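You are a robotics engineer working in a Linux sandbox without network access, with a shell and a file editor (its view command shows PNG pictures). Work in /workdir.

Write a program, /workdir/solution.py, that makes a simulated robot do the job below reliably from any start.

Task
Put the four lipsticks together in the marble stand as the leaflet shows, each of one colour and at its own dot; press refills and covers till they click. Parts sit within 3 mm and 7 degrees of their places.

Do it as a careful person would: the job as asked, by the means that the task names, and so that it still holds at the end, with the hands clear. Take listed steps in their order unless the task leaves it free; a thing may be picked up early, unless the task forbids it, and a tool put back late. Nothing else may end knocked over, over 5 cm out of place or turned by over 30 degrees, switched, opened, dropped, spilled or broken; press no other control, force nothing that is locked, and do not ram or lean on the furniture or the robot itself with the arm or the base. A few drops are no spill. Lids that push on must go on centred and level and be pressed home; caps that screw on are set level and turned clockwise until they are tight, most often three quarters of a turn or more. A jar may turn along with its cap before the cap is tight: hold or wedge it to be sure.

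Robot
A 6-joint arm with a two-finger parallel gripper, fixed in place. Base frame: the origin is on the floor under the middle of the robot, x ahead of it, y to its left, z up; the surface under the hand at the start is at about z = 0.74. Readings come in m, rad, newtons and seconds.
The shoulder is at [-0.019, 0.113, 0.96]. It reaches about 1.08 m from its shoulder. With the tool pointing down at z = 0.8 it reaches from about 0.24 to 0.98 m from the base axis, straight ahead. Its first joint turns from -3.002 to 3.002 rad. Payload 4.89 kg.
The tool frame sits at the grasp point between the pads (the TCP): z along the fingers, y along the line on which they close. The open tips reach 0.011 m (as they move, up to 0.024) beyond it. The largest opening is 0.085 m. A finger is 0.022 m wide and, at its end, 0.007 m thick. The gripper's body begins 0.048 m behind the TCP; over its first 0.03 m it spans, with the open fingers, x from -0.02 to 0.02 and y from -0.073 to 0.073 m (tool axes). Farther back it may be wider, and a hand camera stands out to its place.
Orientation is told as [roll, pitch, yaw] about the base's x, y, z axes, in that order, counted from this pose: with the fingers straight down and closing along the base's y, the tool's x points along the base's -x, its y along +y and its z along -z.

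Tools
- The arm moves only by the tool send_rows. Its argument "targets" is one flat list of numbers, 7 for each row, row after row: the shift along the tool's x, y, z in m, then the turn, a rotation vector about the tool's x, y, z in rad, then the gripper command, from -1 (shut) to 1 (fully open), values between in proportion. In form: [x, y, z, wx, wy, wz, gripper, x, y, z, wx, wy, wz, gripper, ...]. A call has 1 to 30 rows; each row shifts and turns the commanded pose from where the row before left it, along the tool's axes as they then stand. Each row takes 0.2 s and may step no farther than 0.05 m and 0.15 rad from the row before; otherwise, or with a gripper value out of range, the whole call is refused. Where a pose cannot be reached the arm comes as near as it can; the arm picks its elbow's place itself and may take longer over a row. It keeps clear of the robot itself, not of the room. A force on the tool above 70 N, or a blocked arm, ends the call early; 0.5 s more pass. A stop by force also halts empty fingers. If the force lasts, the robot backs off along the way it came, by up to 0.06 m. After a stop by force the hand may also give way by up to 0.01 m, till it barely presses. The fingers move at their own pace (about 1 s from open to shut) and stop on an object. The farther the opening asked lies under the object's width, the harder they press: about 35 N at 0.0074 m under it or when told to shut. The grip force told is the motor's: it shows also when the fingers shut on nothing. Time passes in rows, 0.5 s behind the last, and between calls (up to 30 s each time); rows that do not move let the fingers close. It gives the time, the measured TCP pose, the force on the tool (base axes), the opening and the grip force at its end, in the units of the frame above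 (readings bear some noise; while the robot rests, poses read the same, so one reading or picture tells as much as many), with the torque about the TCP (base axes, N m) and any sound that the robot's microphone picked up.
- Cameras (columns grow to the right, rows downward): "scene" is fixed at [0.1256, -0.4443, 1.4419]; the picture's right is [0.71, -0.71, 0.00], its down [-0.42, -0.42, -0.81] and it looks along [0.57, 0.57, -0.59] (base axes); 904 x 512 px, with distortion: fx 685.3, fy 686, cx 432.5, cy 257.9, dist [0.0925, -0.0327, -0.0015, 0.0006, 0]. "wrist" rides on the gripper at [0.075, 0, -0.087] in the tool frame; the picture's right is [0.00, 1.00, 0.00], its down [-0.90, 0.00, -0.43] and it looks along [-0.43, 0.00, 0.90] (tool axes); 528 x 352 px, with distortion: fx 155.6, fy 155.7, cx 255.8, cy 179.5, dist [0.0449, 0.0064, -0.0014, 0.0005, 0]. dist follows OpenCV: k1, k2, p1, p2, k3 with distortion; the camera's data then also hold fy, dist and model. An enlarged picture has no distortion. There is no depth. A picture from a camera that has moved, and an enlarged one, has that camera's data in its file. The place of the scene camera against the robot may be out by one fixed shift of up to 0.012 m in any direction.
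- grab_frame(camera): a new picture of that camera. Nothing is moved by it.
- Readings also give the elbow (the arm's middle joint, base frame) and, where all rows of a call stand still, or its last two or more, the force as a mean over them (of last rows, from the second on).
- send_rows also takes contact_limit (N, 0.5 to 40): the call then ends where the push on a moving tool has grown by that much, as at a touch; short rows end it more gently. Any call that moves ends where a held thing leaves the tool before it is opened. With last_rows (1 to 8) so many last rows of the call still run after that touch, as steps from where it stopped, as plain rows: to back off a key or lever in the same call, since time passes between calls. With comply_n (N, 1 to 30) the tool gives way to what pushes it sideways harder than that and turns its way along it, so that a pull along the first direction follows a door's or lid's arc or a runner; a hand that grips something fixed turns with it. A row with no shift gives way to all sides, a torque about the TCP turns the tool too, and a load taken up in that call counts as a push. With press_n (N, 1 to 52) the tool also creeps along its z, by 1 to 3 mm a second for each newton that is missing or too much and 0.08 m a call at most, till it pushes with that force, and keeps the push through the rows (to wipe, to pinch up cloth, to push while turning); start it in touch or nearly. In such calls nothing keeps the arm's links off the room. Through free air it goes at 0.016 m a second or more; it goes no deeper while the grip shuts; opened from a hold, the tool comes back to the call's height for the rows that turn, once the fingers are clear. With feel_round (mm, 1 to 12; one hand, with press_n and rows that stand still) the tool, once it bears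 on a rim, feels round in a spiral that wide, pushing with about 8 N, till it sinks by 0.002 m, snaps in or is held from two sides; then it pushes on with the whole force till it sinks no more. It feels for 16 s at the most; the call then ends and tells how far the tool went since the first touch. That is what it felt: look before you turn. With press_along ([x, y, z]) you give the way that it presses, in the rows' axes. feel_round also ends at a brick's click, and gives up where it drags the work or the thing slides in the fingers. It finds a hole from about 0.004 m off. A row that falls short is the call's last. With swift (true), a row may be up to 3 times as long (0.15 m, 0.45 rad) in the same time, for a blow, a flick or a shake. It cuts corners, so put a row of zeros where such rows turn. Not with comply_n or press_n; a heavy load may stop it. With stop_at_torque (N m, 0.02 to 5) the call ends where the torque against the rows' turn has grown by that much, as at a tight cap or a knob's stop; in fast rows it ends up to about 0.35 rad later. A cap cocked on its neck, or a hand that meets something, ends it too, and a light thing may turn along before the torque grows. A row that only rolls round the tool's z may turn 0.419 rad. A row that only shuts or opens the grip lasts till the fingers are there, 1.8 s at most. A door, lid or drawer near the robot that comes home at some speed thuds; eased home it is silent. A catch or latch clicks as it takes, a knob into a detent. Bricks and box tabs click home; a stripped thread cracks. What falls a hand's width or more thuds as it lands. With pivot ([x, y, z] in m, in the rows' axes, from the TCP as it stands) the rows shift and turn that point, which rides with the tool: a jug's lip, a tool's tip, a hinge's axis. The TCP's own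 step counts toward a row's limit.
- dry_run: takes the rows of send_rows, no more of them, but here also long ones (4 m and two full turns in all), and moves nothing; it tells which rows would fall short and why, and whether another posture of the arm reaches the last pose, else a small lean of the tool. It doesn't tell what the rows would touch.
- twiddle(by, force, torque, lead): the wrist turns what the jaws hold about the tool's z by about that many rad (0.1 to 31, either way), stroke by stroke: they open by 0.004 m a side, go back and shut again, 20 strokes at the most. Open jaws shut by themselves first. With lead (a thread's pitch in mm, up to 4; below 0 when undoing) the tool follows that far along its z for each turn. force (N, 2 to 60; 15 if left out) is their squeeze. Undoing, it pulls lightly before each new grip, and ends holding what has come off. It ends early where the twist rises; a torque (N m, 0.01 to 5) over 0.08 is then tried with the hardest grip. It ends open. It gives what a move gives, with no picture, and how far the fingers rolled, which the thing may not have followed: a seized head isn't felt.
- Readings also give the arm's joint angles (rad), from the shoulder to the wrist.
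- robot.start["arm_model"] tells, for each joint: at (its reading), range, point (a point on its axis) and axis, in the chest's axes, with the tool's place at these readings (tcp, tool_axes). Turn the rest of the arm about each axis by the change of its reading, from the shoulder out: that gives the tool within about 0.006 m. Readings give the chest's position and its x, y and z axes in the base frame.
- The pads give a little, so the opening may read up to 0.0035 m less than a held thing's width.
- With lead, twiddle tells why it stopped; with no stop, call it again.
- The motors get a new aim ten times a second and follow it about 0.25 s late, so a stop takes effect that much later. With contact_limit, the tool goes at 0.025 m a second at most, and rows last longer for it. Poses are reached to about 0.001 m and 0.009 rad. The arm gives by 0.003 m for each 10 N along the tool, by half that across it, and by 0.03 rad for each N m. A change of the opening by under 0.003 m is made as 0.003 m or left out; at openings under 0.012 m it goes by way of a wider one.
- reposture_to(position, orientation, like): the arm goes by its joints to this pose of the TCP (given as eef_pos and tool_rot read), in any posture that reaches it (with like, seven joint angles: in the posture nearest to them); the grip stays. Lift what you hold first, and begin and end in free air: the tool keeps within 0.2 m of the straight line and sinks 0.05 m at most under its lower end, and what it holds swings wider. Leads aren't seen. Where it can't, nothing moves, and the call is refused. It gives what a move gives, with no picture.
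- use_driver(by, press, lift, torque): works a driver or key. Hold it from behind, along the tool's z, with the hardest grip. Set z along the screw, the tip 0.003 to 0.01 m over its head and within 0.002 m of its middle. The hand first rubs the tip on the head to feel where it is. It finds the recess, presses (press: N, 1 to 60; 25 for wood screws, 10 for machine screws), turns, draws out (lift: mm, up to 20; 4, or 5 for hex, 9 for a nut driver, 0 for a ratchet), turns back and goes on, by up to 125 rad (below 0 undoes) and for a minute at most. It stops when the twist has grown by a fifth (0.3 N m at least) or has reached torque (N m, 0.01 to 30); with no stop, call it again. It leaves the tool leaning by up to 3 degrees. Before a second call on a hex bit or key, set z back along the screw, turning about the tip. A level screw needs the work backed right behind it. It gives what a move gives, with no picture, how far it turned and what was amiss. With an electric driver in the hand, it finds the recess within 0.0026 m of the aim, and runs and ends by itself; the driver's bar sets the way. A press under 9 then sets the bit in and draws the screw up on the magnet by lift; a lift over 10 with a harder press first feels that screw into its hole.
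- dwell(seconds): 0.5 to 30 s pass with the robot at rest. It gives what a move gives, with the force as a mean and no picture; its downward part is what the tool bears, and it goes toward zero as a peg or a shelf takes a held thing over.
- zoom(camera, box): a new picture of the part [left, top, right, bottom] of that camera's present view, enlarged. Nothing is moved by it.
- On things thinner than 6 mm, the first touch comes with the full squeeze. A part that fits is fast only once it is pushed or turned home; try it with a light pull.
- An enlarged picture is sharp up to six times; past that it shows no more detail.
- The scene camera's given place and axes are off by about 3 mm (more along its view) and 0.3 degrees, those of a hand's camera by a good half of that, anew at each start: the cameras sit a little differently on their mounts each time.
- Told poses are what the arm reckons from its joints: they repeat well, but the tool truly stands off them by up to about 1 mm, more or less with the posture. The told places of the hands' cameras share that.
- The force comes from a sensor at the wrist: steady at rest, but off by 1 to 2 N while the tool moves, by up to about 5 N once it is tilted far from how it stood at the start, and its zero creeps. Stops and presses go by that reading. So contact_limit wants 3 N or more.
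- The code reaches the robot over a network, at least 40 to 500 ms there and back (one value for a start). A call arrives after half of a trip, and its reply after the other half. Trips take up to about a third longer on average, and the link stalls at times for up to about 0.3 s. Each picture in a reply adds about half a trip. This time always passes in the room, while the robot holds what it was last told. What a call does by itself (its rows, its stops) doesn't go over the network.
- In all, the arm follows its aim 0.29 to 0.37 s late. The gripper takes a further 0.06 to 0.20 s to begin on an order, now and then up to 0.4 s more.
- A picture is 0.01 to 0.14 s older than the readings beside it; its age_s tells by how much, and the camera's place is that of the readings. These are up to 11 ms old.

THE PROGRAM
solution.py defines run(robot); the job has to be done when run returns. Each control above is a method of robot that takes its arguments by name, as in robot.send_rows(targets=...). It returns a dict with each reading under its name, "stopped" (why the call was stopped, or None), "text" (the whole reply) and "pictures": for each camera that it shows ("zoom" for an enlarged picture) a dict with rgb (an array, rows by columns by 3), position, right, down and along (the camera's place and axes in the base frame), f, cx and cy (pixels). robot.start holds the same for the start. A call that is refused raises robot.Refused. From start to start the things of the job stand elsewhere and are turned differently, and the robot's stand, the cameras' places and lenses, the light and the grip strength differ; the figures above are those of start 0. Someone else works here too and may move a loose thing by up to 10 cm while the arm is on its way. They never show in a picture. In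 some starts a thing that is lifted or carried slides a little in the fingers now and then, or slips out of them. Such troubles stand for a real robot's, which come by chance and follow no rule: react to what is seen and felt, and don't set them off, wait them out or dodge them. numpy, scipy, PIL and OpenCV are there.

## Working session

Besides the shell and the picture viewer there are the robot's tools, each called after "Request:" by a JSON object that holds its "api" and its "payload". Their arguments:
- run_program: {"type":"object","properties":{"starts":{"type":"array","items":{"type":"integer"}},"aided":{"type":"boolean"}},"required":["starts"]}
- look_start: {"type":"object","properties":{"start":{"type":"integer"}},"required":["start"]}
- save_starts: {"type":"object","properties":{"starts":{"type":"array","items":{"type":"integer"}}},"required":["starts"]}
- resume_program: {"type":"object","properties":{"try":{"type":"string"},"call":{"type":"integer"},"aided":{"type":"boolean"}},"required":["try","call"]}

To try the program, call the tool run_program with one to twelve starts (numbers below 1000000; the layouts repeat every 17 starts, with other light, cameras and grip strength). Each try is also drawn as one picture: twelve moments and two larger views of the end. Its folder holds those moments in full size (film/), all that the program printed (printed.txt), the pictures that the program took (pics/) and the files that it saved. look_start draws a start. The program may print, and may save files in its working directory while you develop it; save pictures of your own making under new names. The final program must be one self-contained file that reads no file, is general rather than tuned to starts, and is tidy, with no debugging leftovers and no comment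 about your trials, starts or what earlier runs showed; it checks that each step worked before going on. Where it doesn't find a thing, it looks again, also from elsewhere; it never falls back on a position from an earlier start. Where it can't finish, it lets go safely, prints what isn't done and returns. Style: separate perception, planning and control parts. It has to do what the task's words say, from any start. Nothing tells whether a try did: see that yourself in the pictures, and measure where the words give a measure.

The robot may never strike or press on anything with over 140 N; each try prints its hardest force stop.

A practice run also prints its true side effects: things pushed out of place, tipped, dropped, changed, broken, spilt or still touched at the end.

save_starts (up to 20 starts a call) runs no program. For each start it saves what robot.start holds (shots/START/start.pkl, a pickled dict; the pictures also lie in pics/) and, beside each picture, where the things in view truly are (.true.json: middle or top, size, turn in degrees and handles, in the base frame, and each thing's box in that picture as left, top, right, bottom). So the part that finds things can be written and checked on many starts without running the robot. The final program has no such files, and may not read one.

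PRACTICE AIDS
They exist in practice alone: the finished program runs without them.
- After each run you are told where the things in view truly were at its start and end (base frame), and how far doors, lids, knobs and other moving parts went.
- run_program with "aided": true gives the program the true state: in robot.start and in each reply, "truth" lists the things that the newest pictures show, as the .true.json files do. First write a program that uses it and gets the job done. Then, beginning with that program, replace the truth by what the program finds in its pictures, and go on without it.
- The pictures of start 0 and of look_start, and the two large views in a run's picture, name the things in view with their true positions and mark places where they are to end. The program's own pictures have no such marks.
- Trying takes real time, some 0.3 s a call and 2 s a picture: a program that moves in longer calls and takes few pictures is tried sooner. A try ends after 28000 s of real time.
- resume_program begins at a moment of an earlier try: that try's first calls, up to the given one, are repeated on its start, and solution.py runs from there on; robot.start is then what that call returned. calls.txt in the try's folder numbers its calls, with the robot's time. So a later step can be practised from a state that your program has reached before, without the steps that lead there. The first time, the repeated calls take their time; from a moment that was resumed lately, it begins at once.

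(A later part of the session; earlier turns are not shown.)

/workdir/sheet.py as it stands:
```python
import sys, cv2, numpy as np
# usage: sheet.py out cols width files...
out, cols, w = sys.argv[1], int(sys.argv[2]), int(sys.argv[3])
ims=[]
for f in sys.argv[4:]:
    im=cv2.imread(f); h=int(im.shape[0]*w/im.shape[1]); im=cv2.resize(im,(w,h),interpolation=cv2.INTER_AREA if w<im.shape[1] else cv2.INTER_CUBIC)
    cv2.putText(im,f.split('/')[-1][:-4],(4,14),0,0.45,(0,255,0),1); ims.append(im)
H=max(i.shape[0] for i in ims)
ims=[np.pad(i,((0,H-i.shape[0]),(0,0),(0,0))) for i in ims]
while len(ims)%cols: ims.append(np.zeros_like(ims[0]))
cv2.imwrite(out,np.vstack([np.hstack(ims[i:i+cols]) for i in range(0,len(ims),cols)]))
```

```bash
cd /workdir; python3 sheet.py my/a.png 2 900 runs/003_start0/pics/00[4-9]*.png
```

```text
(no output)
```

View /workdir/my/a.png

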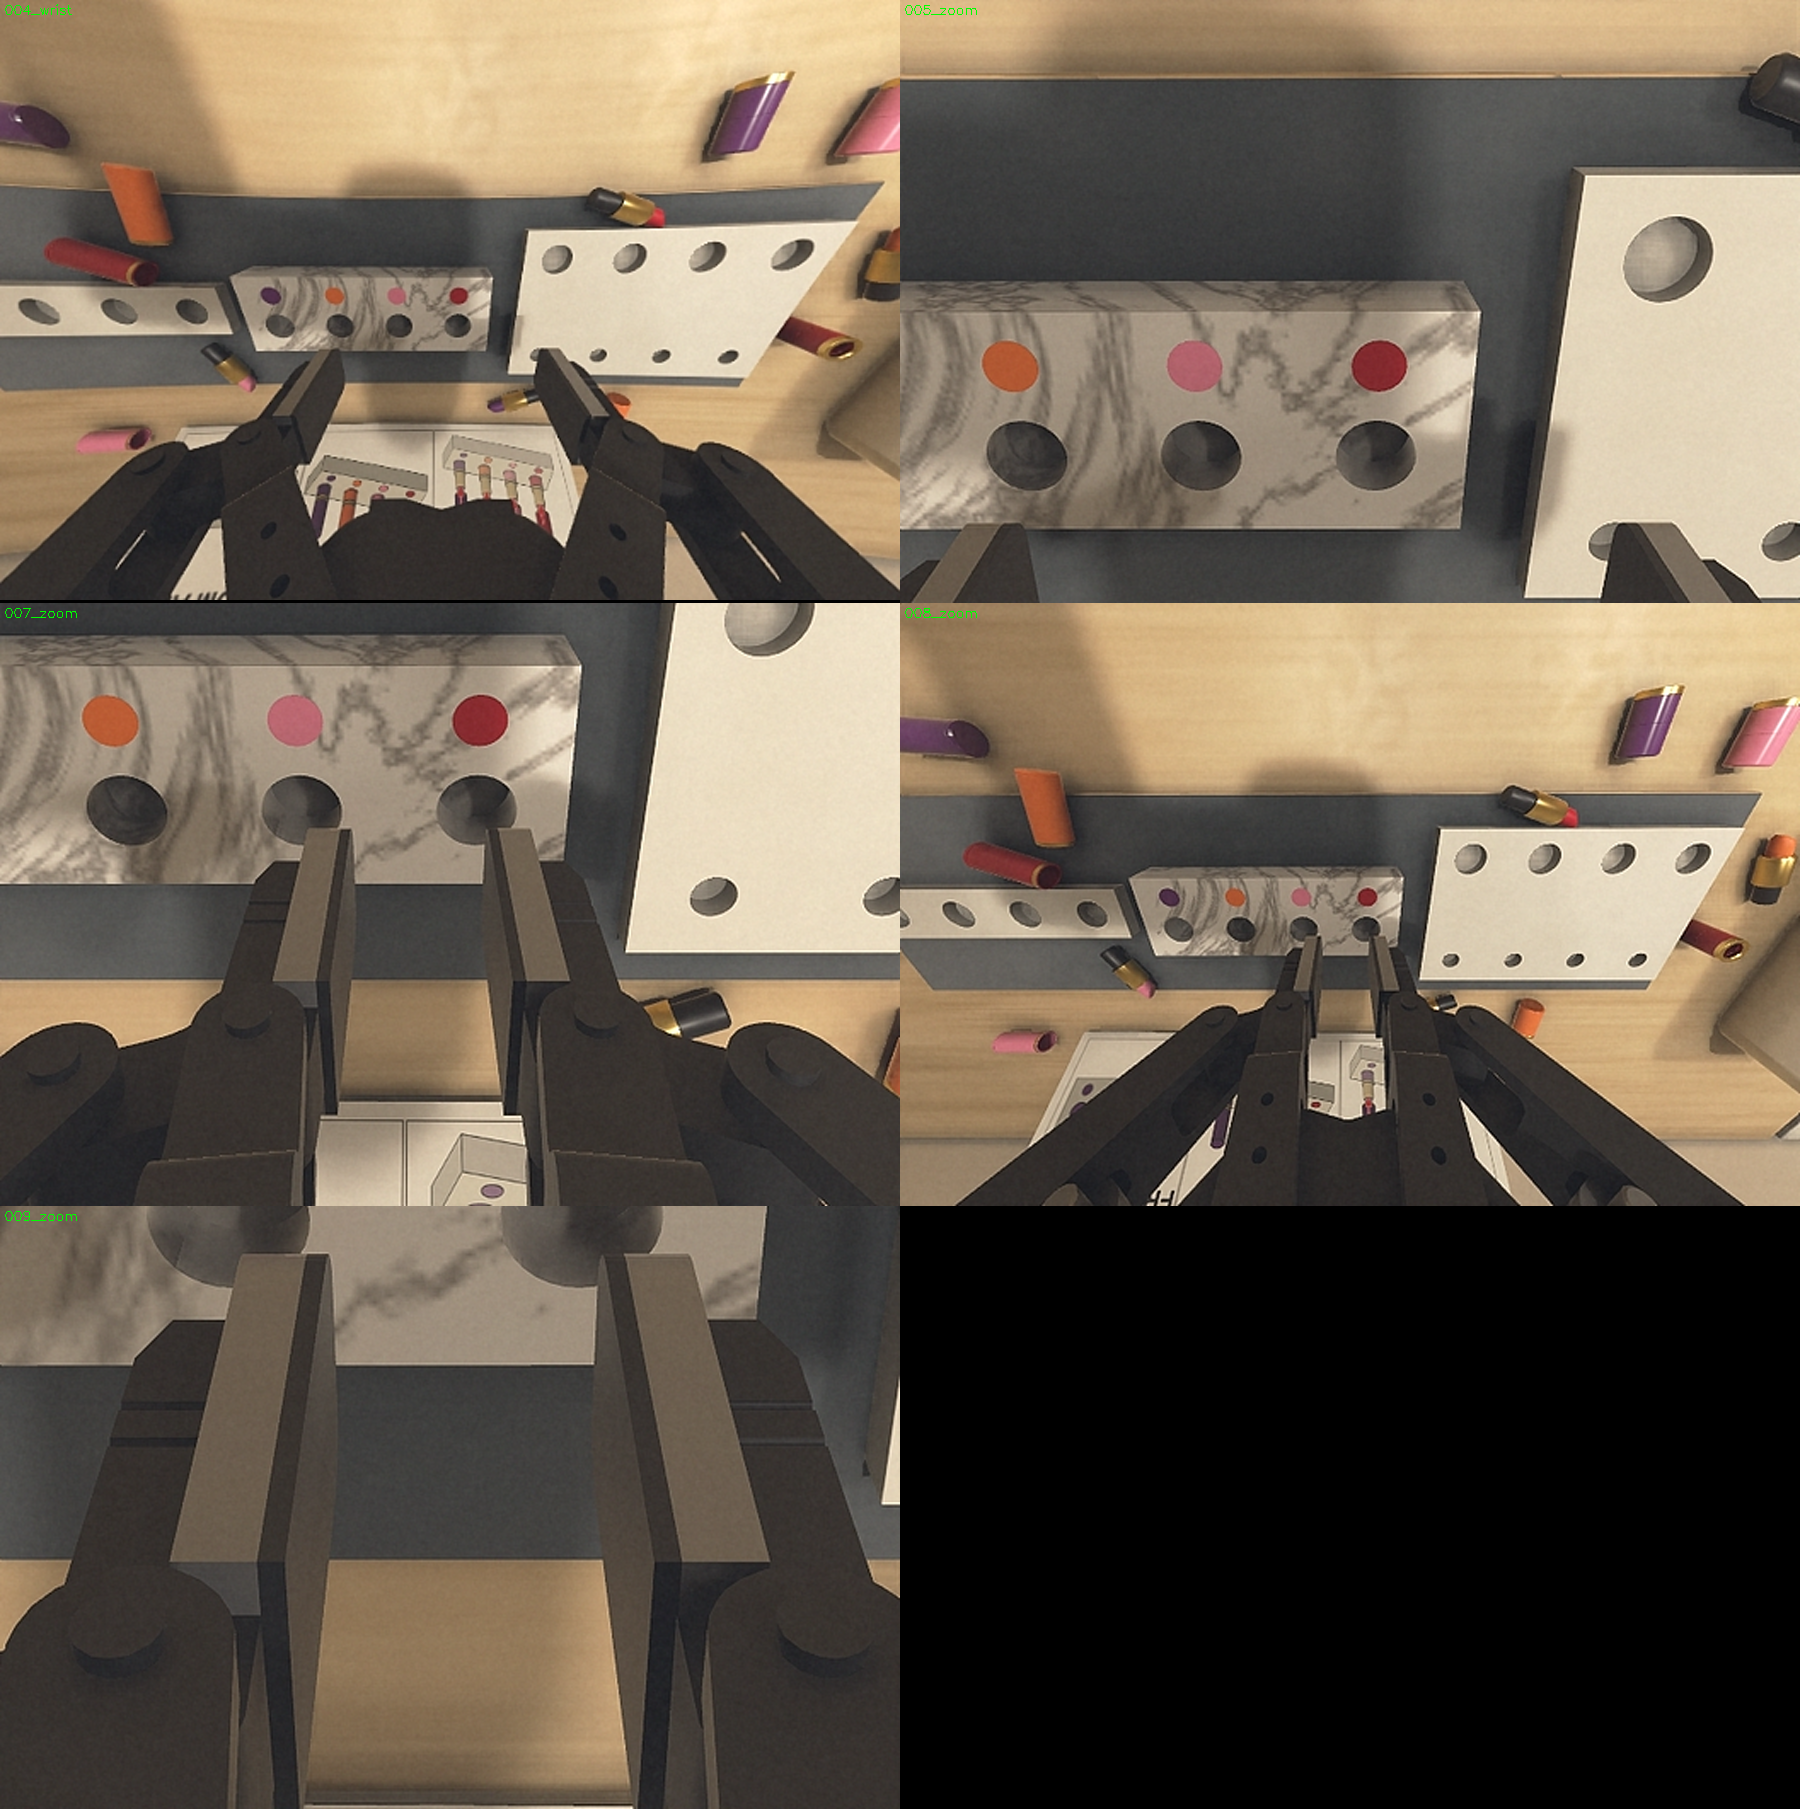

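```bash
mkdir -p /workdir/exp && cd /workdir; cat > exp/core0.py <<'EOF'
import numpy as np, cv2, time, json, pickle
from scipy.spatial.transform import Rotation
np.set_printoptions(precision=4, suppress=True, linewidth=160)
UP=np.array([0,0,1.])
def unit(v): v=np.asarray(v,float); return v/np.linalg.norm(v,axis=-1,keepdims=True)
def pose(R,p):
    T=np.eye(4); T[:3,:3]=R; T[:3,3]=p; return T
def rotv(w): return Rotation.from_rotvec(w).as_matrix()
def logm(R): return Rotation.from_matrix(R).as_rotvec()
inv=np.linalg.inv
DOWN=np.diag([-1.,1,-1])
BASE=np.array([0.06,0,0.96]); L1,L2,SIDE,L5,L6=0.425,0.392,0.134,0.1,0.242
def fk(q):
    q1,q2,q3,q4,q5,q6=q
    u=np.array([np.cos(q1),np.sin(q1),0]); v=np.array([-np.sin(q1),np.cos(q1),0])
    e=BASE+L1*(np.sin(q2)*u+np.cos(q2)*UP)
    w=e+L2*(np.sin(q2+q3)*u+np.cos(q2+q3)*UP)
    a=q4-q2-q3; m=np.cos(a)*u+np.sin(a)*UP
    z=np.cos(q5)*v+np.sin(q5)*np.cross(v,m)
    x=-m*np.cos(q6)-np.cross(z,m)*np.sin(q6)
    return pose(np.c_[x,np.cross(z,x),z],w+SIDE*v+L5*m+L6*z)
def ik(T):
    x,z=T[:3,0],T[:3,2]; r=T[:3,3]-L6*z-BASE
    q1=np.arctan2(r[1],r[0])-np.arcsin(SIDE/np.hypot(*r[:2]))
    u=np.array([np.cos(q1),np.sin(q1),0]); v=np.array([-np.sin(q1),np.cos(q1),0])
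    m=unit(np.cross(z,v)); r=r-L5*m; a,h=r@u,r[2]
    c=(a*a+h*h-L1*L1-L2*L2)/(2*L1*L2)
    if abs(c)>1: return None
    q3=np.arccos(c); q2=np.arctan2(a,h)-np.arctan2(L2*np.sin(q3),L1+L2*c)
    return np.array([q1,q2,q3,np.arctan2(m[2],m@u)+q2+q3,np.arccos(z@v),np.arctan2(-x@np.cross(z,m),-x@m)])
def tool_of(r): return pose(Rotation.from_euler('xyz',r['tool_rot']).as_matrix()@DOWN,r['eef_pos'])
def joints_of(r): return np.delete(np.array(r['joint angles']),2)
CAMP=np.array([0.075,0,-0.087])
class Arm:
    def __init__(s,robot):
        s.robot=robot; s.r=robot.start; s.cmd=tool_of(s.r); s.g=1.0; s.log=[]
    @property
    def T(s): return tool_of(s.r)
    def width(s,w): s.g=float(np.clip(w/0.085*2-1,-1,1))
    def follow(s,path,**kw):
        rows=[]; T=s.cmd
        for N in path:
            D=inv(T)@N; rows.append([*D[:3,3],*logm(D[:3,:3]),s.g]); T=N
        for i in range(0,len(rows),30):
            s.r=s.robot.send_rows(targets=[float(v) for r in rows[i:i+30] for v in r],**kw)
            if s.r['stopped']: print('STOP',s.r['stopped']); s.cmd=s.T; return s.r
        s.cmd=T
        return s.r
    def line(s,T,step=0.04,hold=0,**kw):
        A=s.cmd; d=T[:3,3]-A[:3,3]; w=logm(A[:3,:3].T@T[:3,:3])
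        n=max(1,int(np.ceil(max(np.linalg.norm(d)/step,np.linalg.norm(w)/0.14))))
        return s.follow([pose(A[:3,:3]@rotv(w*k/n),A[:3,3]+d*k/n) for k in range(1,n+1)]+[T]*hold,**kw)
    def swing(s,T,hold=1):
        a,b=ik(s.cmd),ik(T)
        if b is None: print('unreachable',T); return
        for n in range(1,200):
            P=[fk(a+(b-a)*k/n) for k in range(n+1)]
            if all(np.linalg.norm(P[k][:3,3]-P[k+1][:3,3])<0.048 and np.linalg.norm(logm(P[k][:3,:3].T@P[k+1][:3,:3]))<0.145 for k in range(n)): break
        return s.follow(P[1:]+[T]*hold)
    def grip(s,w):
        s.width(w); return s.follow([s.cmd])
    def shift(s,d,**kw):
        T=s.cmd.copy(); T[:3,3]+=d; return s.line(T,**kw)
    def zoom(s,cam,box,tag=''):
        p=s.robot.zoom(camera=cam,box=[int(round(b)) for b in box])['pictures']['zoom']; p=dict(p); p['tag']=tag; p['cam']=cam; p['reading']={k:v for k,v in s.r.items() if k not in('pictures',)}; p['cmd']=s.cmd.copy(); s.log.append(p); return p
    def zoom_at(s,cam,X,mag,tag='',half=None):
        p=s.robot.start['pictures'][cam]
        if cam=='wrist':
            M=inv(tool_of(s.robot.start))@pose(np.c_[p['right'],p['down'],p['along']],p['position']); C=s.T@M
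        else: C=pose(np.c_[p['right'],p['down'],p['along']],p['position'])
        x=(inv(C)@np.r_[X,1])[:3]
        uv=cv2.projectPoints(x[None],np.zeros(3),np.zeros(3),np.array([[p['f'],0,p['cx']],[0,p['fy'],p['cy']],[0,0,1]]),np.array(p['dist']))[0].ravel()
        h,w=p['rgb'].shape[:2]; hw,hh=w/mag/2,h/mag/2
        u=np.clip(uv[0],hw,w-hw); v=np.clip(uv[1],hh,h-hh)
        return s.zoom(cam,[u-hw,v-hh,u+hw,v+hh],tag)
    def save(s): pickle.dump({'start':s.robot.start,'log':s.log},open('log.pkl','wb'))
def tool_R(yaw,pitch=0,roll=0):
    """pitch>0: fingers point outward (towards heading yaw), camera under"""
    return rotv([0,0,yaw])@rotv([0,-pitch,0])@rotv([roll,0,0])@DOWN
def look_pose(X,dist,yaw,pitch,up=np.radians(12)):
    """camera at dist from X, X appears 'up' above the optical axis"""
    R=tool_R(yaw,pitch); a=np.radians(25.5)-up; d=np.array([-np.sin(a),0,np.cos(a)])
    return pose(R,np.asarray(X)-R@(CAMP+dist*d))
EOF
cat > exp/e1.py <<'EOF'
def run(robot):
    A=Arm(robot); r=robot.start
    print(fk(joints_of(r))-tool_of(r), ik(tool_of(r)), joints_of(r))
    rad=np.radians
    # gripper seen by the scene camera
    for w in (0.085,0.03):
      A.grip(w)
      for yaw in (45,135,-45):
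        A.swing(pose(tool_R(rad(yaw)),[0.58,0.0,0.87]),hold=2)
        print('err',A.T[:3,3]-A.cmd[:3,3],logm(A.T[:3,:3]@A.cmd[:3,:3].T),ik(A.T)-joints_of(A.r))
        A.zoom_at('scene',[0.58,0,0.93],2.0,f'grip{w}_{yaw}')
        A.zoom_at('scene',[0.58,0,0.885],4.5,f'grip{w}_{yaw}')
    for w in (0.085,0.06,0.04,0.03,0.021,0.017):
        A.grip(w); A.zoom('wrist',[256-88,180,256+88,297],f'pads{w}')
    A.grip(0.085)
    S=np.array([0.722,0.065,0.774])
    for X,name in ((S,'stand'),(np.array([0.725,0.29,0.76]),'tray'),(np.array([0.725,-0.16,0.76]),'bar')):
        for yaw,pitch in ((0,-13),(0,20),(80,0),(-80,0),(150,-10),(-150,-10)):
            T=look_pose(X,0.24,rad(yaw),rad(pitch))
            A.swing(T,hold=2)
            print(name,'err',A.T[:3,3]-A.cmd[:3,3],logm(A.T[:3,:3]@A.cmd[:3,:3].T),ik(A.T)-joints_of(A.r))
            A.zoom_at('wrist',X,2.6,name); A.zoom_at('wrist',X,1.3,name+'w')
    A.save()
EOF
cat exp/core0.py exp/e1.py > solution.py
```

```text
(no output)
```

Request:
{"api": "run_program", "payload": {"starts": [0]}}

```text
start 0: the program ran to its end; ended at 130 s after 90 calls; force stops 0; side effects: none; picture: runs/004_start0/film.png
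truly, at the start (base frame, m): lipstick case middle [0.75, 0.427, 0.758], turned 51.0 degrees; lipstick case middle [0.602, 0.389, 0.75], turned -91.0 degrees; lipstick case middle [0.849, 0.307, 0.75], turned 90.0 degrees; lipstick case middle [0.596, 0.312, 0.75], turned 93.0 degrees; lipstick refill middle [0.645, 0.258, 0.756], turned -18.0 degrees; lipstick cover middle [0.685, -0.127, 0.758], turned -21.0 degrees; lipstick refill middle [0.788, -0.073, 0.757], turned -63.0 degrees; lipstick cover middle [0.883, -0.224, 0.751], turned -179.0 degrees; lipstick refill middle [0.691, 0.456, 0.749], turned -71.0 degrees; lipstick cover middle [0.644, -0.084, 0.758], turned 83.0 degrees; lipstick refill middle [0.838, 0.202, 0.748], turned 113.0 degrees; lipstick cover middle [0.601, -0.145, 0.751], turned 176.0 degrees; pink pyjama shorts middle [0.721, 0.634, 0.781], its own corners (two of the hem, then the upper outer ends) [[0.677, 0.649, 0.745], [0.685, 0.538, 0.746], [0.798, 0.534, 0.745], [0.82, 0.663, 0.747]], the middle of its top edge [0.749, 0.568, 0.745], 17% lying open
truly, at the end (base frame, m): lipstick case middle [0.602, 0.389, 0.75], turned -91.0 degrees; lipstick case middle [0.596, 0.312, 0.75], turned 93.0 degrees; lipstick refill middle [0.645, 0.258, 0.756], turned -18.0 degrees; lipstick cover middle [0.685, -0.127, 0.758], turned -21.0 degrees; lipstick refill middle [0.788, -0.073, 0.757], turned -63.0 degrees; lipstick cover middle [0.883, -0.224, 0.751], turned -179.0 degrees; lipstick refill middle [0.691, 0.456, 0.749], turned -71.0 degrees; lipstick cover middle [0.644, -0.084, 0.758], turned 83.0 degrees; lipstick cover middle [0.601, -0.145, 0.751], turned 176.0 degrees; lipstick stand middle [0.722, 0.065, 0.761], turned -90.0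 degrees; lipstick work board middle [0.725, 0.065, 0.75], turned -90.0 degrees; lipstick leaflet middle [0.972, 0.048, 0.873], turned -90.0 degrees
.     -0.0002 -0.0002] [-0.0014  0.0014 -0.0012] [-0.0002  0.0003 -0.0007 -0.0004 -0.0005  0.0008]
err [-0.0002 -0.     -0.0003] [-0.0014  0.0014  0.0034] [ 0.0001  0.     -0.      0.     -0.0005  0.0001]
err [-0.0003 -0.     -0.0004] [0.     0.     0.0016] [-0.0008 -0.0005  0.0014  0.0009 -0.0002 -0.0008]
err [-0.0003 -0.     -0.0004] [ 0.      0.0028 -0.0002] [-0.0004  0.0004 -0.0008 -0.0021 -0.0015 -0.0004]
err [-0.0006 -0.0001  0.    ] [-0.0028 -0.      0.0024] [ 0.0002 -0.0007 -0.0001  0.001   0.0005 -0.0008]
stand err [-0.0005  0.     -0.0002] [-0.002   0.0031  0.0035] [-0.0005 -0.0005  0.0009  0.0016  0.0008  0.001 ]
stand err [-0.0006 -0.0002 -0.0004] [-0.0019  0.0001 -0.0027] [ 0.0003 -0.0002  0.0011  0.0027  0.0012 -0.0003]
stand err [-0.0001 -0.0004  0.0003] [ 0.      0.     -0.0013] [ 0.0003 -0.001   0.0001  0.0011 -0.0002 -0.0007]
stand err [ 0.     -0.0004  0.0003] [-0.0003  0.002   0.0013] [-0.0002  0.0013 -0.0008 -0.0015 -0.0016 -0.0002]
stand err [ 0.0002 -0.0006  0.0004] [-0.0016  0.005  -0.0027] [ 0.0006  0.0005 -0.0003 -0.0018  0.0022  0.0008]
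stand err [-0.0001 -0.0003  0.    ] [-0.0035  0.0021  0.0017] [ 0.0002 -0.0005  0.0003 -0.0005  0.0012 -0.0014]
tray err [-0.0003 -0.0002 -0.    ] [-0.0019  0.0001  0.0005] [-0.0002 -0.0004  0.0011  0.0006 -0.0003 -0.0001]
tray err [-0.0002  0.0001  0.0005] [ 0.0019 -0.0019 -0.0013] [ 0.0009  0.0003 -0.0002  0.0019 -0.0013  0.0011]
tray err [ 0.0005 -0.0001  0.0005] [ 0.002  -0.0003 -0.0023] [-0.0012 -0.      0.     -0.0012 -0.002   0.0018]
tray err [ 0.0002 -0.0008  0.0001] [-0.0046  0.0032  0.0013] [-0.0001  0.     -0.0017 -0.0008  0.0007  0.0009]
tray err [-0.0004  0.      0.0005] [-0.0002 -0.0004  0.    ] [ 0.001  -0.0004  0.001   0.0012  0.0006  0.0004]
tray err [ 0.0004 -0.0001  0.0004] [-0.001  -0.0023  0.0036] [ 0.0001 -0.0002 -0.0013 -0.0009  0.0009  0.0011]
bar err [-0.0001 -0.0004  0.0002] [0.0019 0.0001 0.0015] [ 0.0003  0.0003 -0.0008  0.0004 -0.0008  0.0002]
bar err [0.0002 0.0001 0.0005] [0.0019 0.0021 0.0007] [ 0.0008  0.     -0.0012 -0.0019 -0.0005  0.0007]
bar err [0.0006 0.0004 0.0007] [ 0.0037  0.0034 -0.0023] [ 0.0014 -0.0007 -0.0005  0.0002 -0.0002  0.0013]
bar err [ 0.0004 -0.0001  0.0006] [0.0059 0.0011 0.0033] [-0.0008  0.0004 -0.0014 -0.0016 -0.001   0.0002]
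bar err [ 0.0008 -0.0003  0.001 ] [-0.0011  0.0001  0.0038] [-0.0007 -0.      0.0011  0.0011 -0.0009 -0.0013]
bar err [ 0.0003 -0.0006  0.    ] [0.0033 0.0002 0.0025] [ 0.0006 -0.0005  0.0009  0.0022 -0.0003 -0.0002]
```

```bash
cd /workdir; ls runs/004_start0 runs/004_start0/pics | tr '\n' ' ' | head -c 600; python3 sheet.py my/a.png 2 904 $(ls runs/004_start0/pics/*zoom.png | sed -n '1p;3p;7p;8p;9p;10p')
```

```text
runs/004_start0: calls.txt film film.png log.pkl pics printed.txt solution.py  runs/004_start0/pics: 000_scene.json 000_scene.png 000_wrist.json 000_wrist.png 003_zoom.json 003_zoom.png 004_zoom.json 004_zoom.png 007_zoom.json 007_zoom.png 008_zoom.json 008_zoom.png 011_zoom.json 011_zoom.png 012_zoom.json 012_zoom.png 016_zoom.json 016_zoom.png 017_zoom.json 017_zoom.png 019_zoom.json 019_zoom.png 020_zoom.json 020_zoom.png 023_zoom.json 023_zoom.png 024_zoom.json 024_zoom.png 026_zoom.json 026_zoom.png 028_zoom.json 028_zoom.png 030_zoom.json 030_zoom.png 033_zoom.json 033_zoom.png 035_zoom.
```

View /workdir/my/a.png

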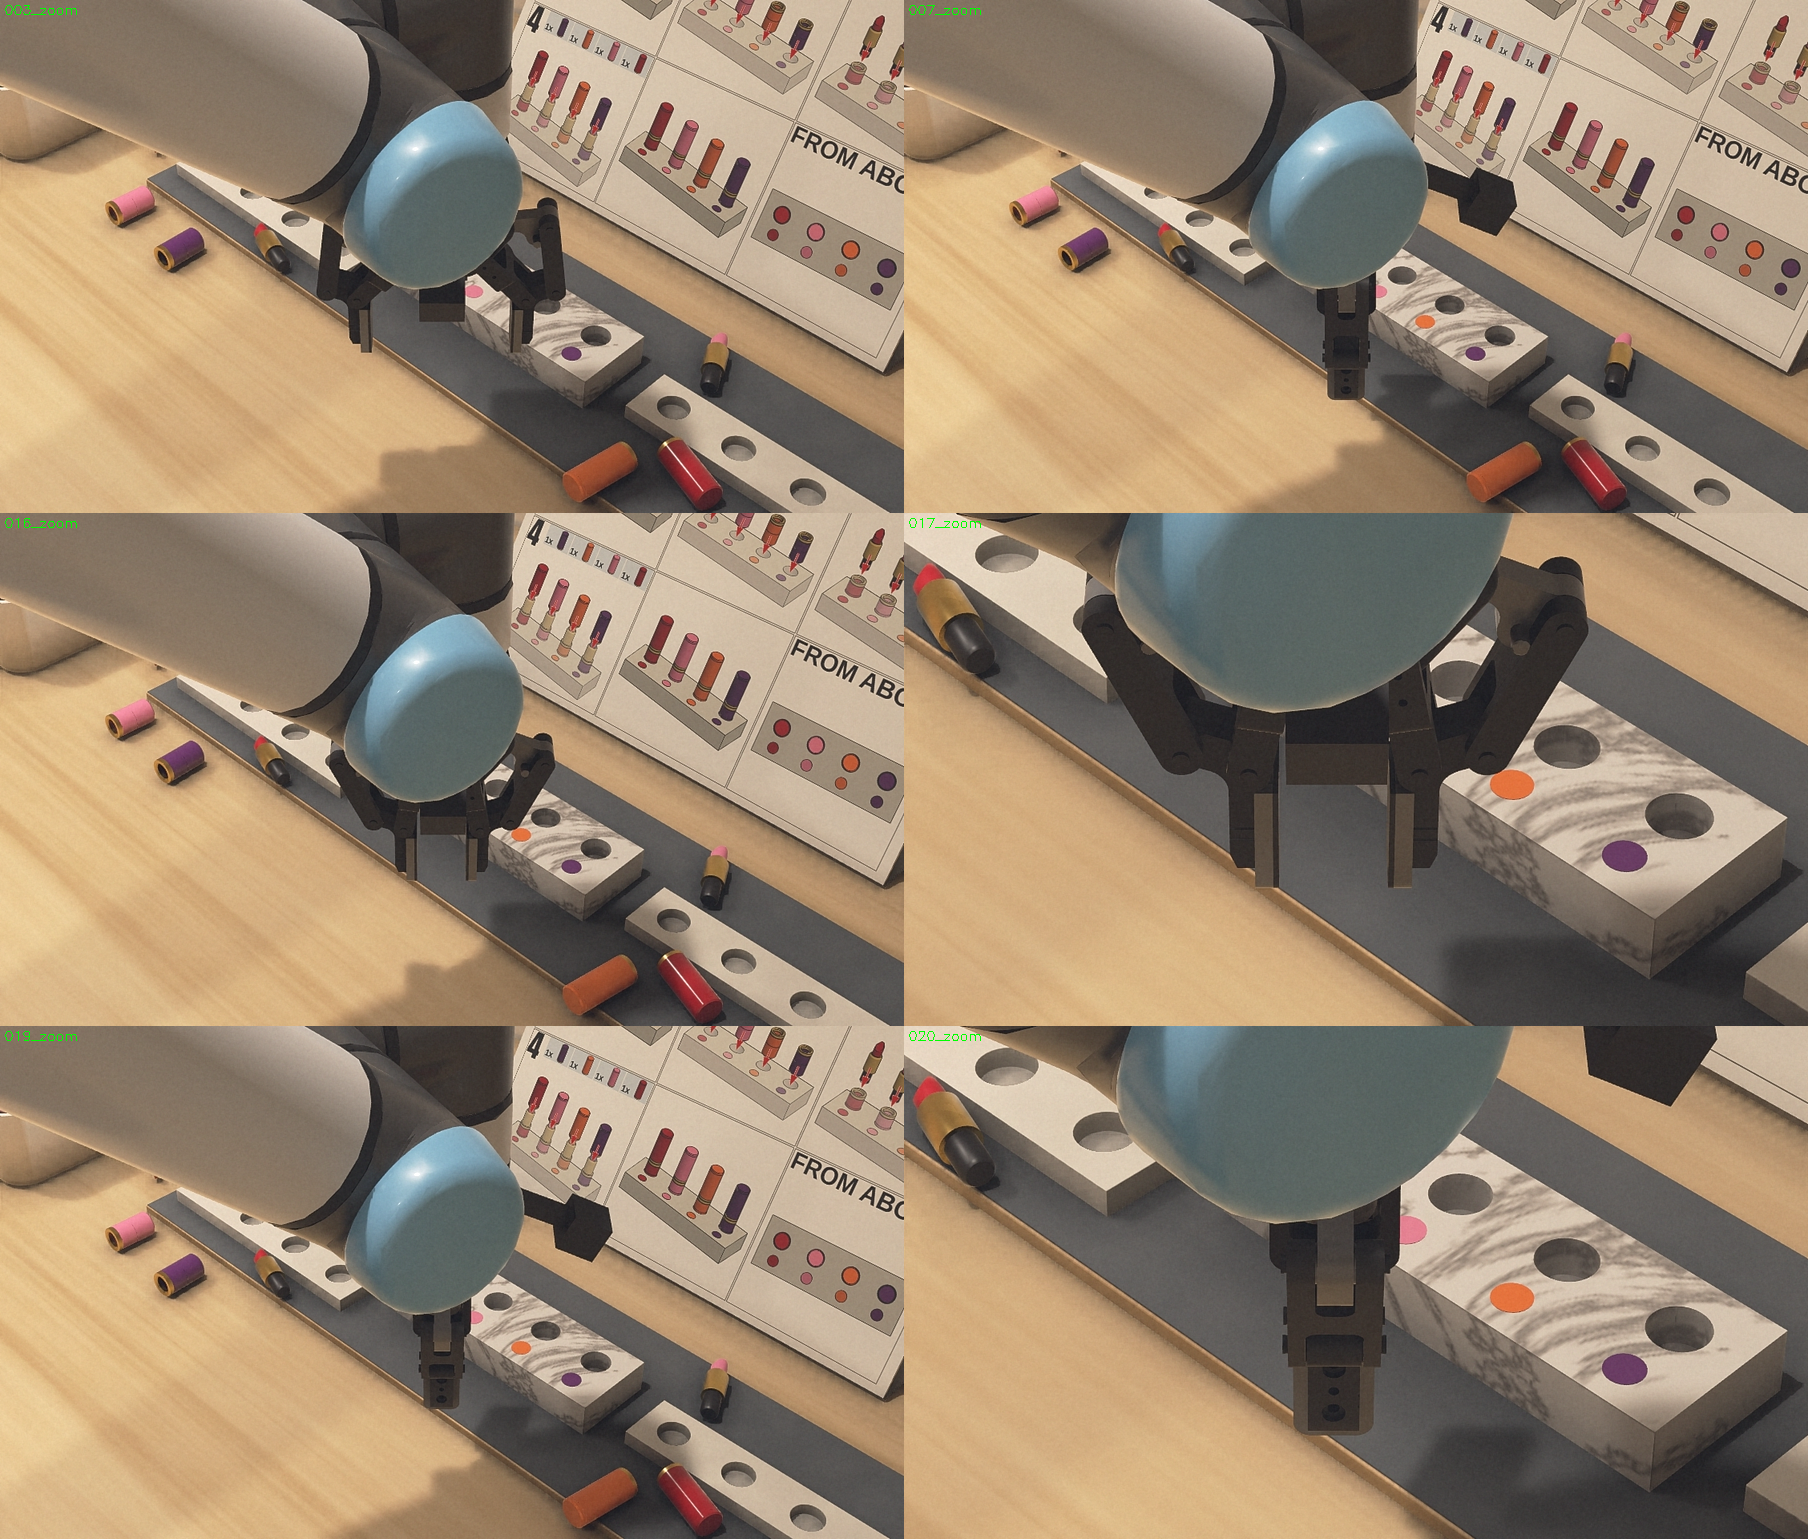

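```bash
cd /workdir; cat > exp/e2.py <<'EOF'
def run(robot):
    A=Arm(robot); r=robot.start; rad=np.radians
    p=r['pictures']['scene']
    X=p['position']+0.62*p['along']+0.08*p['down']
    z=p['down']
    print(X)
    for w,xs in ((0.085,('a',)),(0.032,('a','r')),(0.021,('a',))):
      A.grip(w)
      for k in xs:
        x=p['along'] if k=='a' else p['right']
        A.swing(pose(np.c_[x,np.cross(z,x),z],X),hold=2)
        A.zoom_at('scene',X-0.11*z,1.5,f'grip{w}_{k}')
        A.zoom_at('scene',X-0.03*z,4,f'grip{w}_{k}')
    A.grip(0.085)
    A.swing(pose(tool_R(0),[0.5,0.45,0.95]))
    for X,name in (((0.548,0.466,0.749),'refill'),((0.567,0.316,0.751),'cover'),((0.622,0.597,0.758),'case')):
        for yaw,pitch in ((0,-13),(0,25),(80,15),(-80,15),(160,15),(40,25)):
            T=look_pose(X,0.17,rad(yaw),rad(pitch))
            A.swing(T,hold=2)
            A.zoom_at('wrist',X,6,name)
        A.zoom_at('scene',X,6,name)
    A.save()
EOF
cat exp/core0.py exp/e2.py > solution.py
```

```text
(no output)
```

Request:
{"api": "run_program", "payload": {"starts": [2]}}

```text
start 2: the program ran to its end; ended at 107 s after 59 calls; force stops 0; side effects: none; picture: runs/005_start2/film.png
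truly, at the start (base frame, m): lipstick case middle [0.657, 0.404, 0.766], turned -151.0 degrees; lipstick case middle [0.695, 0.741, 0.758], turned -116.0 degrees; lipstick case middle [0.641, 0.516, 0.766], turned 63.0 degrees; lipstick case middle [0.622, 0.597, 0.758], turned 124.0 degrees; lipstick refill middle [0.548, 0.466, 0.749], turned -176.0 degrees; lipstick cover middle [0.662, 0.204, 0.759], turned -64.0 degrees; lipstick refill middle [0.798, 0.238, 0.757], turned -108.0 degrees; lipstick cover middle [0.63, 0.117, 0.757], turned -179.0 degrees; lipstick refill middle [0.872, 0.626, 0.749], turned -6.0 degrees; lipstick cover middle [0.811, -0.006, 0.75], turned -91.0 degrees; lipstick refill middle [0.837, 0.537, 0.748], turned 78.0 degrees; lipstick cover middle [0.567, 0.316, 0.751], turned -10.0 degrees; lipstick stand middle [0.722, 0.365, 0.761], turned -90.0 degrees; lipstick work board middle [0.725, 0.365, 0.75], turned -90.0 degrees
truly, at the end (base frame, m): lipstick case middle [0.657, 0.404, 0.766], turned -151.0 degrees; lipstick case middle [0.695, 0.741, 0.758], turned -116.0 degrees; lipstick case middle [0.641, 0.516, 0.766], turned 63.0 degrees; lipstick case middle [0.622, 0.597, 0.758], turned 124.0 degrees; lipstick refill middle [0.548, 0.466, 0.749], turned -176.0 degrees; lipstick cover middle [0.662, 0.204, 0.759], turned -64.0 degrees; lipstick refill middle [0.798, 0.238, 0.757], turned -108.0 degrees; lipstick refill middle [0.872, 0.626, 0.749], turned -6.0 degrees; lipstick refill middle [0.837, 0.537, 0.748], turned 78.0 degrees; lipstick cover middle [0.567, 0.316, 0.751], turned -10.0 degrees; lipstick work board middle [0.725, 0.365, 0.75], turned -90.0 degrees; lipstick stand middle [0.722, 0.365, 0.761],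 turned -90.0 degrees; washing basket middle [0.725, 0.914, 0.78], turned -90.0 degrees; pink pyjama shorts middle [0.721, 0.934, 0.781], its own corners (two of the hem, then the upper outer ends) [[0.677, 0.949, 0.745], [0.685, 0.838, 0.746], [0.798, 0.834, 0.745], [0.82, 0.963, 0.747]], the middle of its top edge [0.749, 0.868, 0.745], 17% lying open
[0.5261 0.6658 0.9886]
```

```bash
cd /workdir; cat > dev.py <<'EOF'
import pickle, numpy as np, cv2, glob
def load(run): return pickle.load(open(glob.glob(f'/workdir/runs/{run:03d}_*/log.pkl')[0],'rb'))
def sheet(ims,cols,out,w=None):
    if w: ims=[cv2.resize(i,(w,int(i.shape[0]*w/i.shape[1])),interpolation=cv2.INTER_AREA if w<i.shape[1] else cv2.INTER_CUBIC) for i in ims]
    H=max(i.shape[0] for i in ims); W=max(i.shape[1] for i in ims)
    ims=[np.pad(i,((0,H-i.shape[0]),(0,W-i.shape[1]),(0,0))) for i in ims]
    while len(ims)%cols: ims.append(np.zeros_like(ims[0]))
    cv2.imwrite(out,np.vstack([np.hstack(ims[i:i+cols]) for i in range(0,len(ims),cols)])[...,::-1])
EOF
cat > my/g.py <<'EOF'
exec(open('exp/core0.py').read()); from dev import *
L=load(5)['log']; ims=[]
for p in L[:8]:
    T=tool_of(p['reading']); im=(255*(p['rgb']/255.)**0.6).astype(np.uint8)
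    def pr(x):
        X=T[:3,:3]@x+T[:3,3]-p['position']; d=X@p['along']; return (int(p['f']*(X@p['right'])/d+p['cx']),int(p['f']*(X@p['down'])/d+p['cy']))
    e=np.array([0,1.,0]) if p['tag'].endswith('a') else np.array([1.,0,0])
    st=20 if p['f']<1500 else 10
    for a in range(-140,141,st):
        cv2.line(im,pr(e*a/1e3+[0,0,.04]),pr(e*a/1e3+[0,0,-.3]),(0,255,0) if a else (255,0,0),1); cv2.putText(im,str(a),pr(e*a/1e3+[0,0,.033]),0,.4,(0,0,255))
    for a in range(-300,41,st):
        cv2.line(im,pr(e*-.14+[0,0,a/1e3]),pr(e*.14+[0,0,a/1e3]),(0,255,0) if a else (255,0,0),1); cv2.putText(im,str(a),pr(e*.1+[0,0,a/1e3]),0,.4,(0,0,255))
    ims.append(cv2.addWeighted(im,.5,(255*(p['rgb']/255.)**0.6).astype(np.uint8),.5,0))
sheet([ims[i] for i in (0,1,2,3,4,5)],2,'my/a.png')
EOF
PYTHONPATH=. python3 my/g.py
```

```text
Traceback (most recent call last):
  File "/workdir/my/g.py", line 1, in <module>
    exec(open('exp/core0.py').read()); from dev import *
    ~~~~^^^^^^^^^^^^^^^^^^^^^^^^^^^^^
  File "<string>", line 1, in <module>
ModuleNotFoundError: No module named 'cv2'
```

View /workdir/my/a.png

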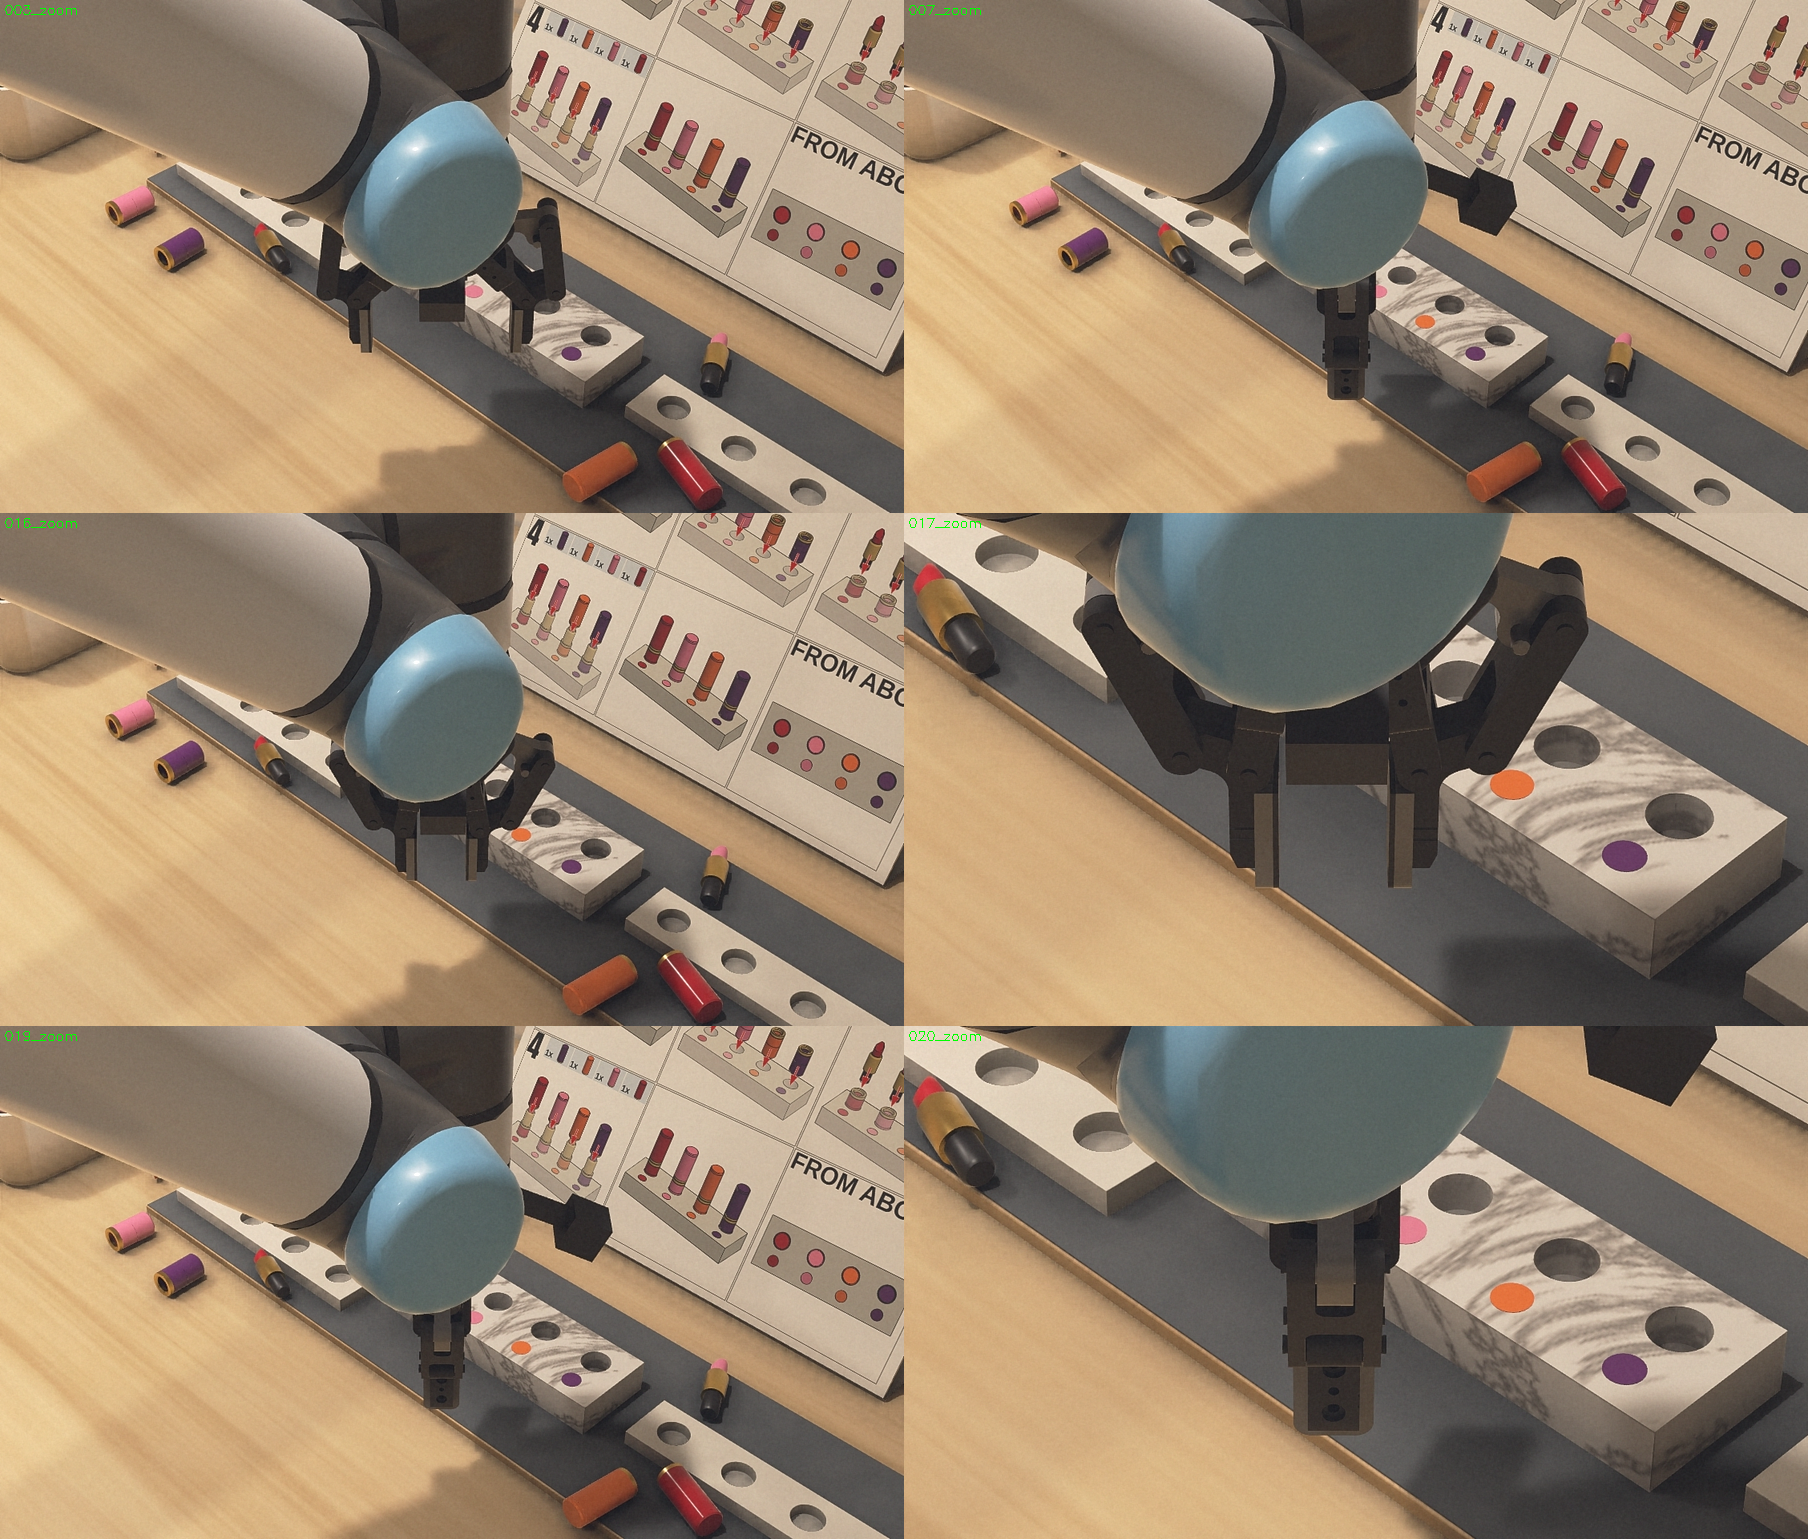

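```bash
cd /workdir; echo $PYTHONPATH; PYTHONPATH=$PYTHONPATH:. python3 my/g.py && echo ok; cat > py <<'EOF'
#!/bin/bash
cd /workdir; PYTHONPATH=$PYTHONPATH:/workdir exec python3 "$@"
EOF
chmod +x py
```

```text
ok
```

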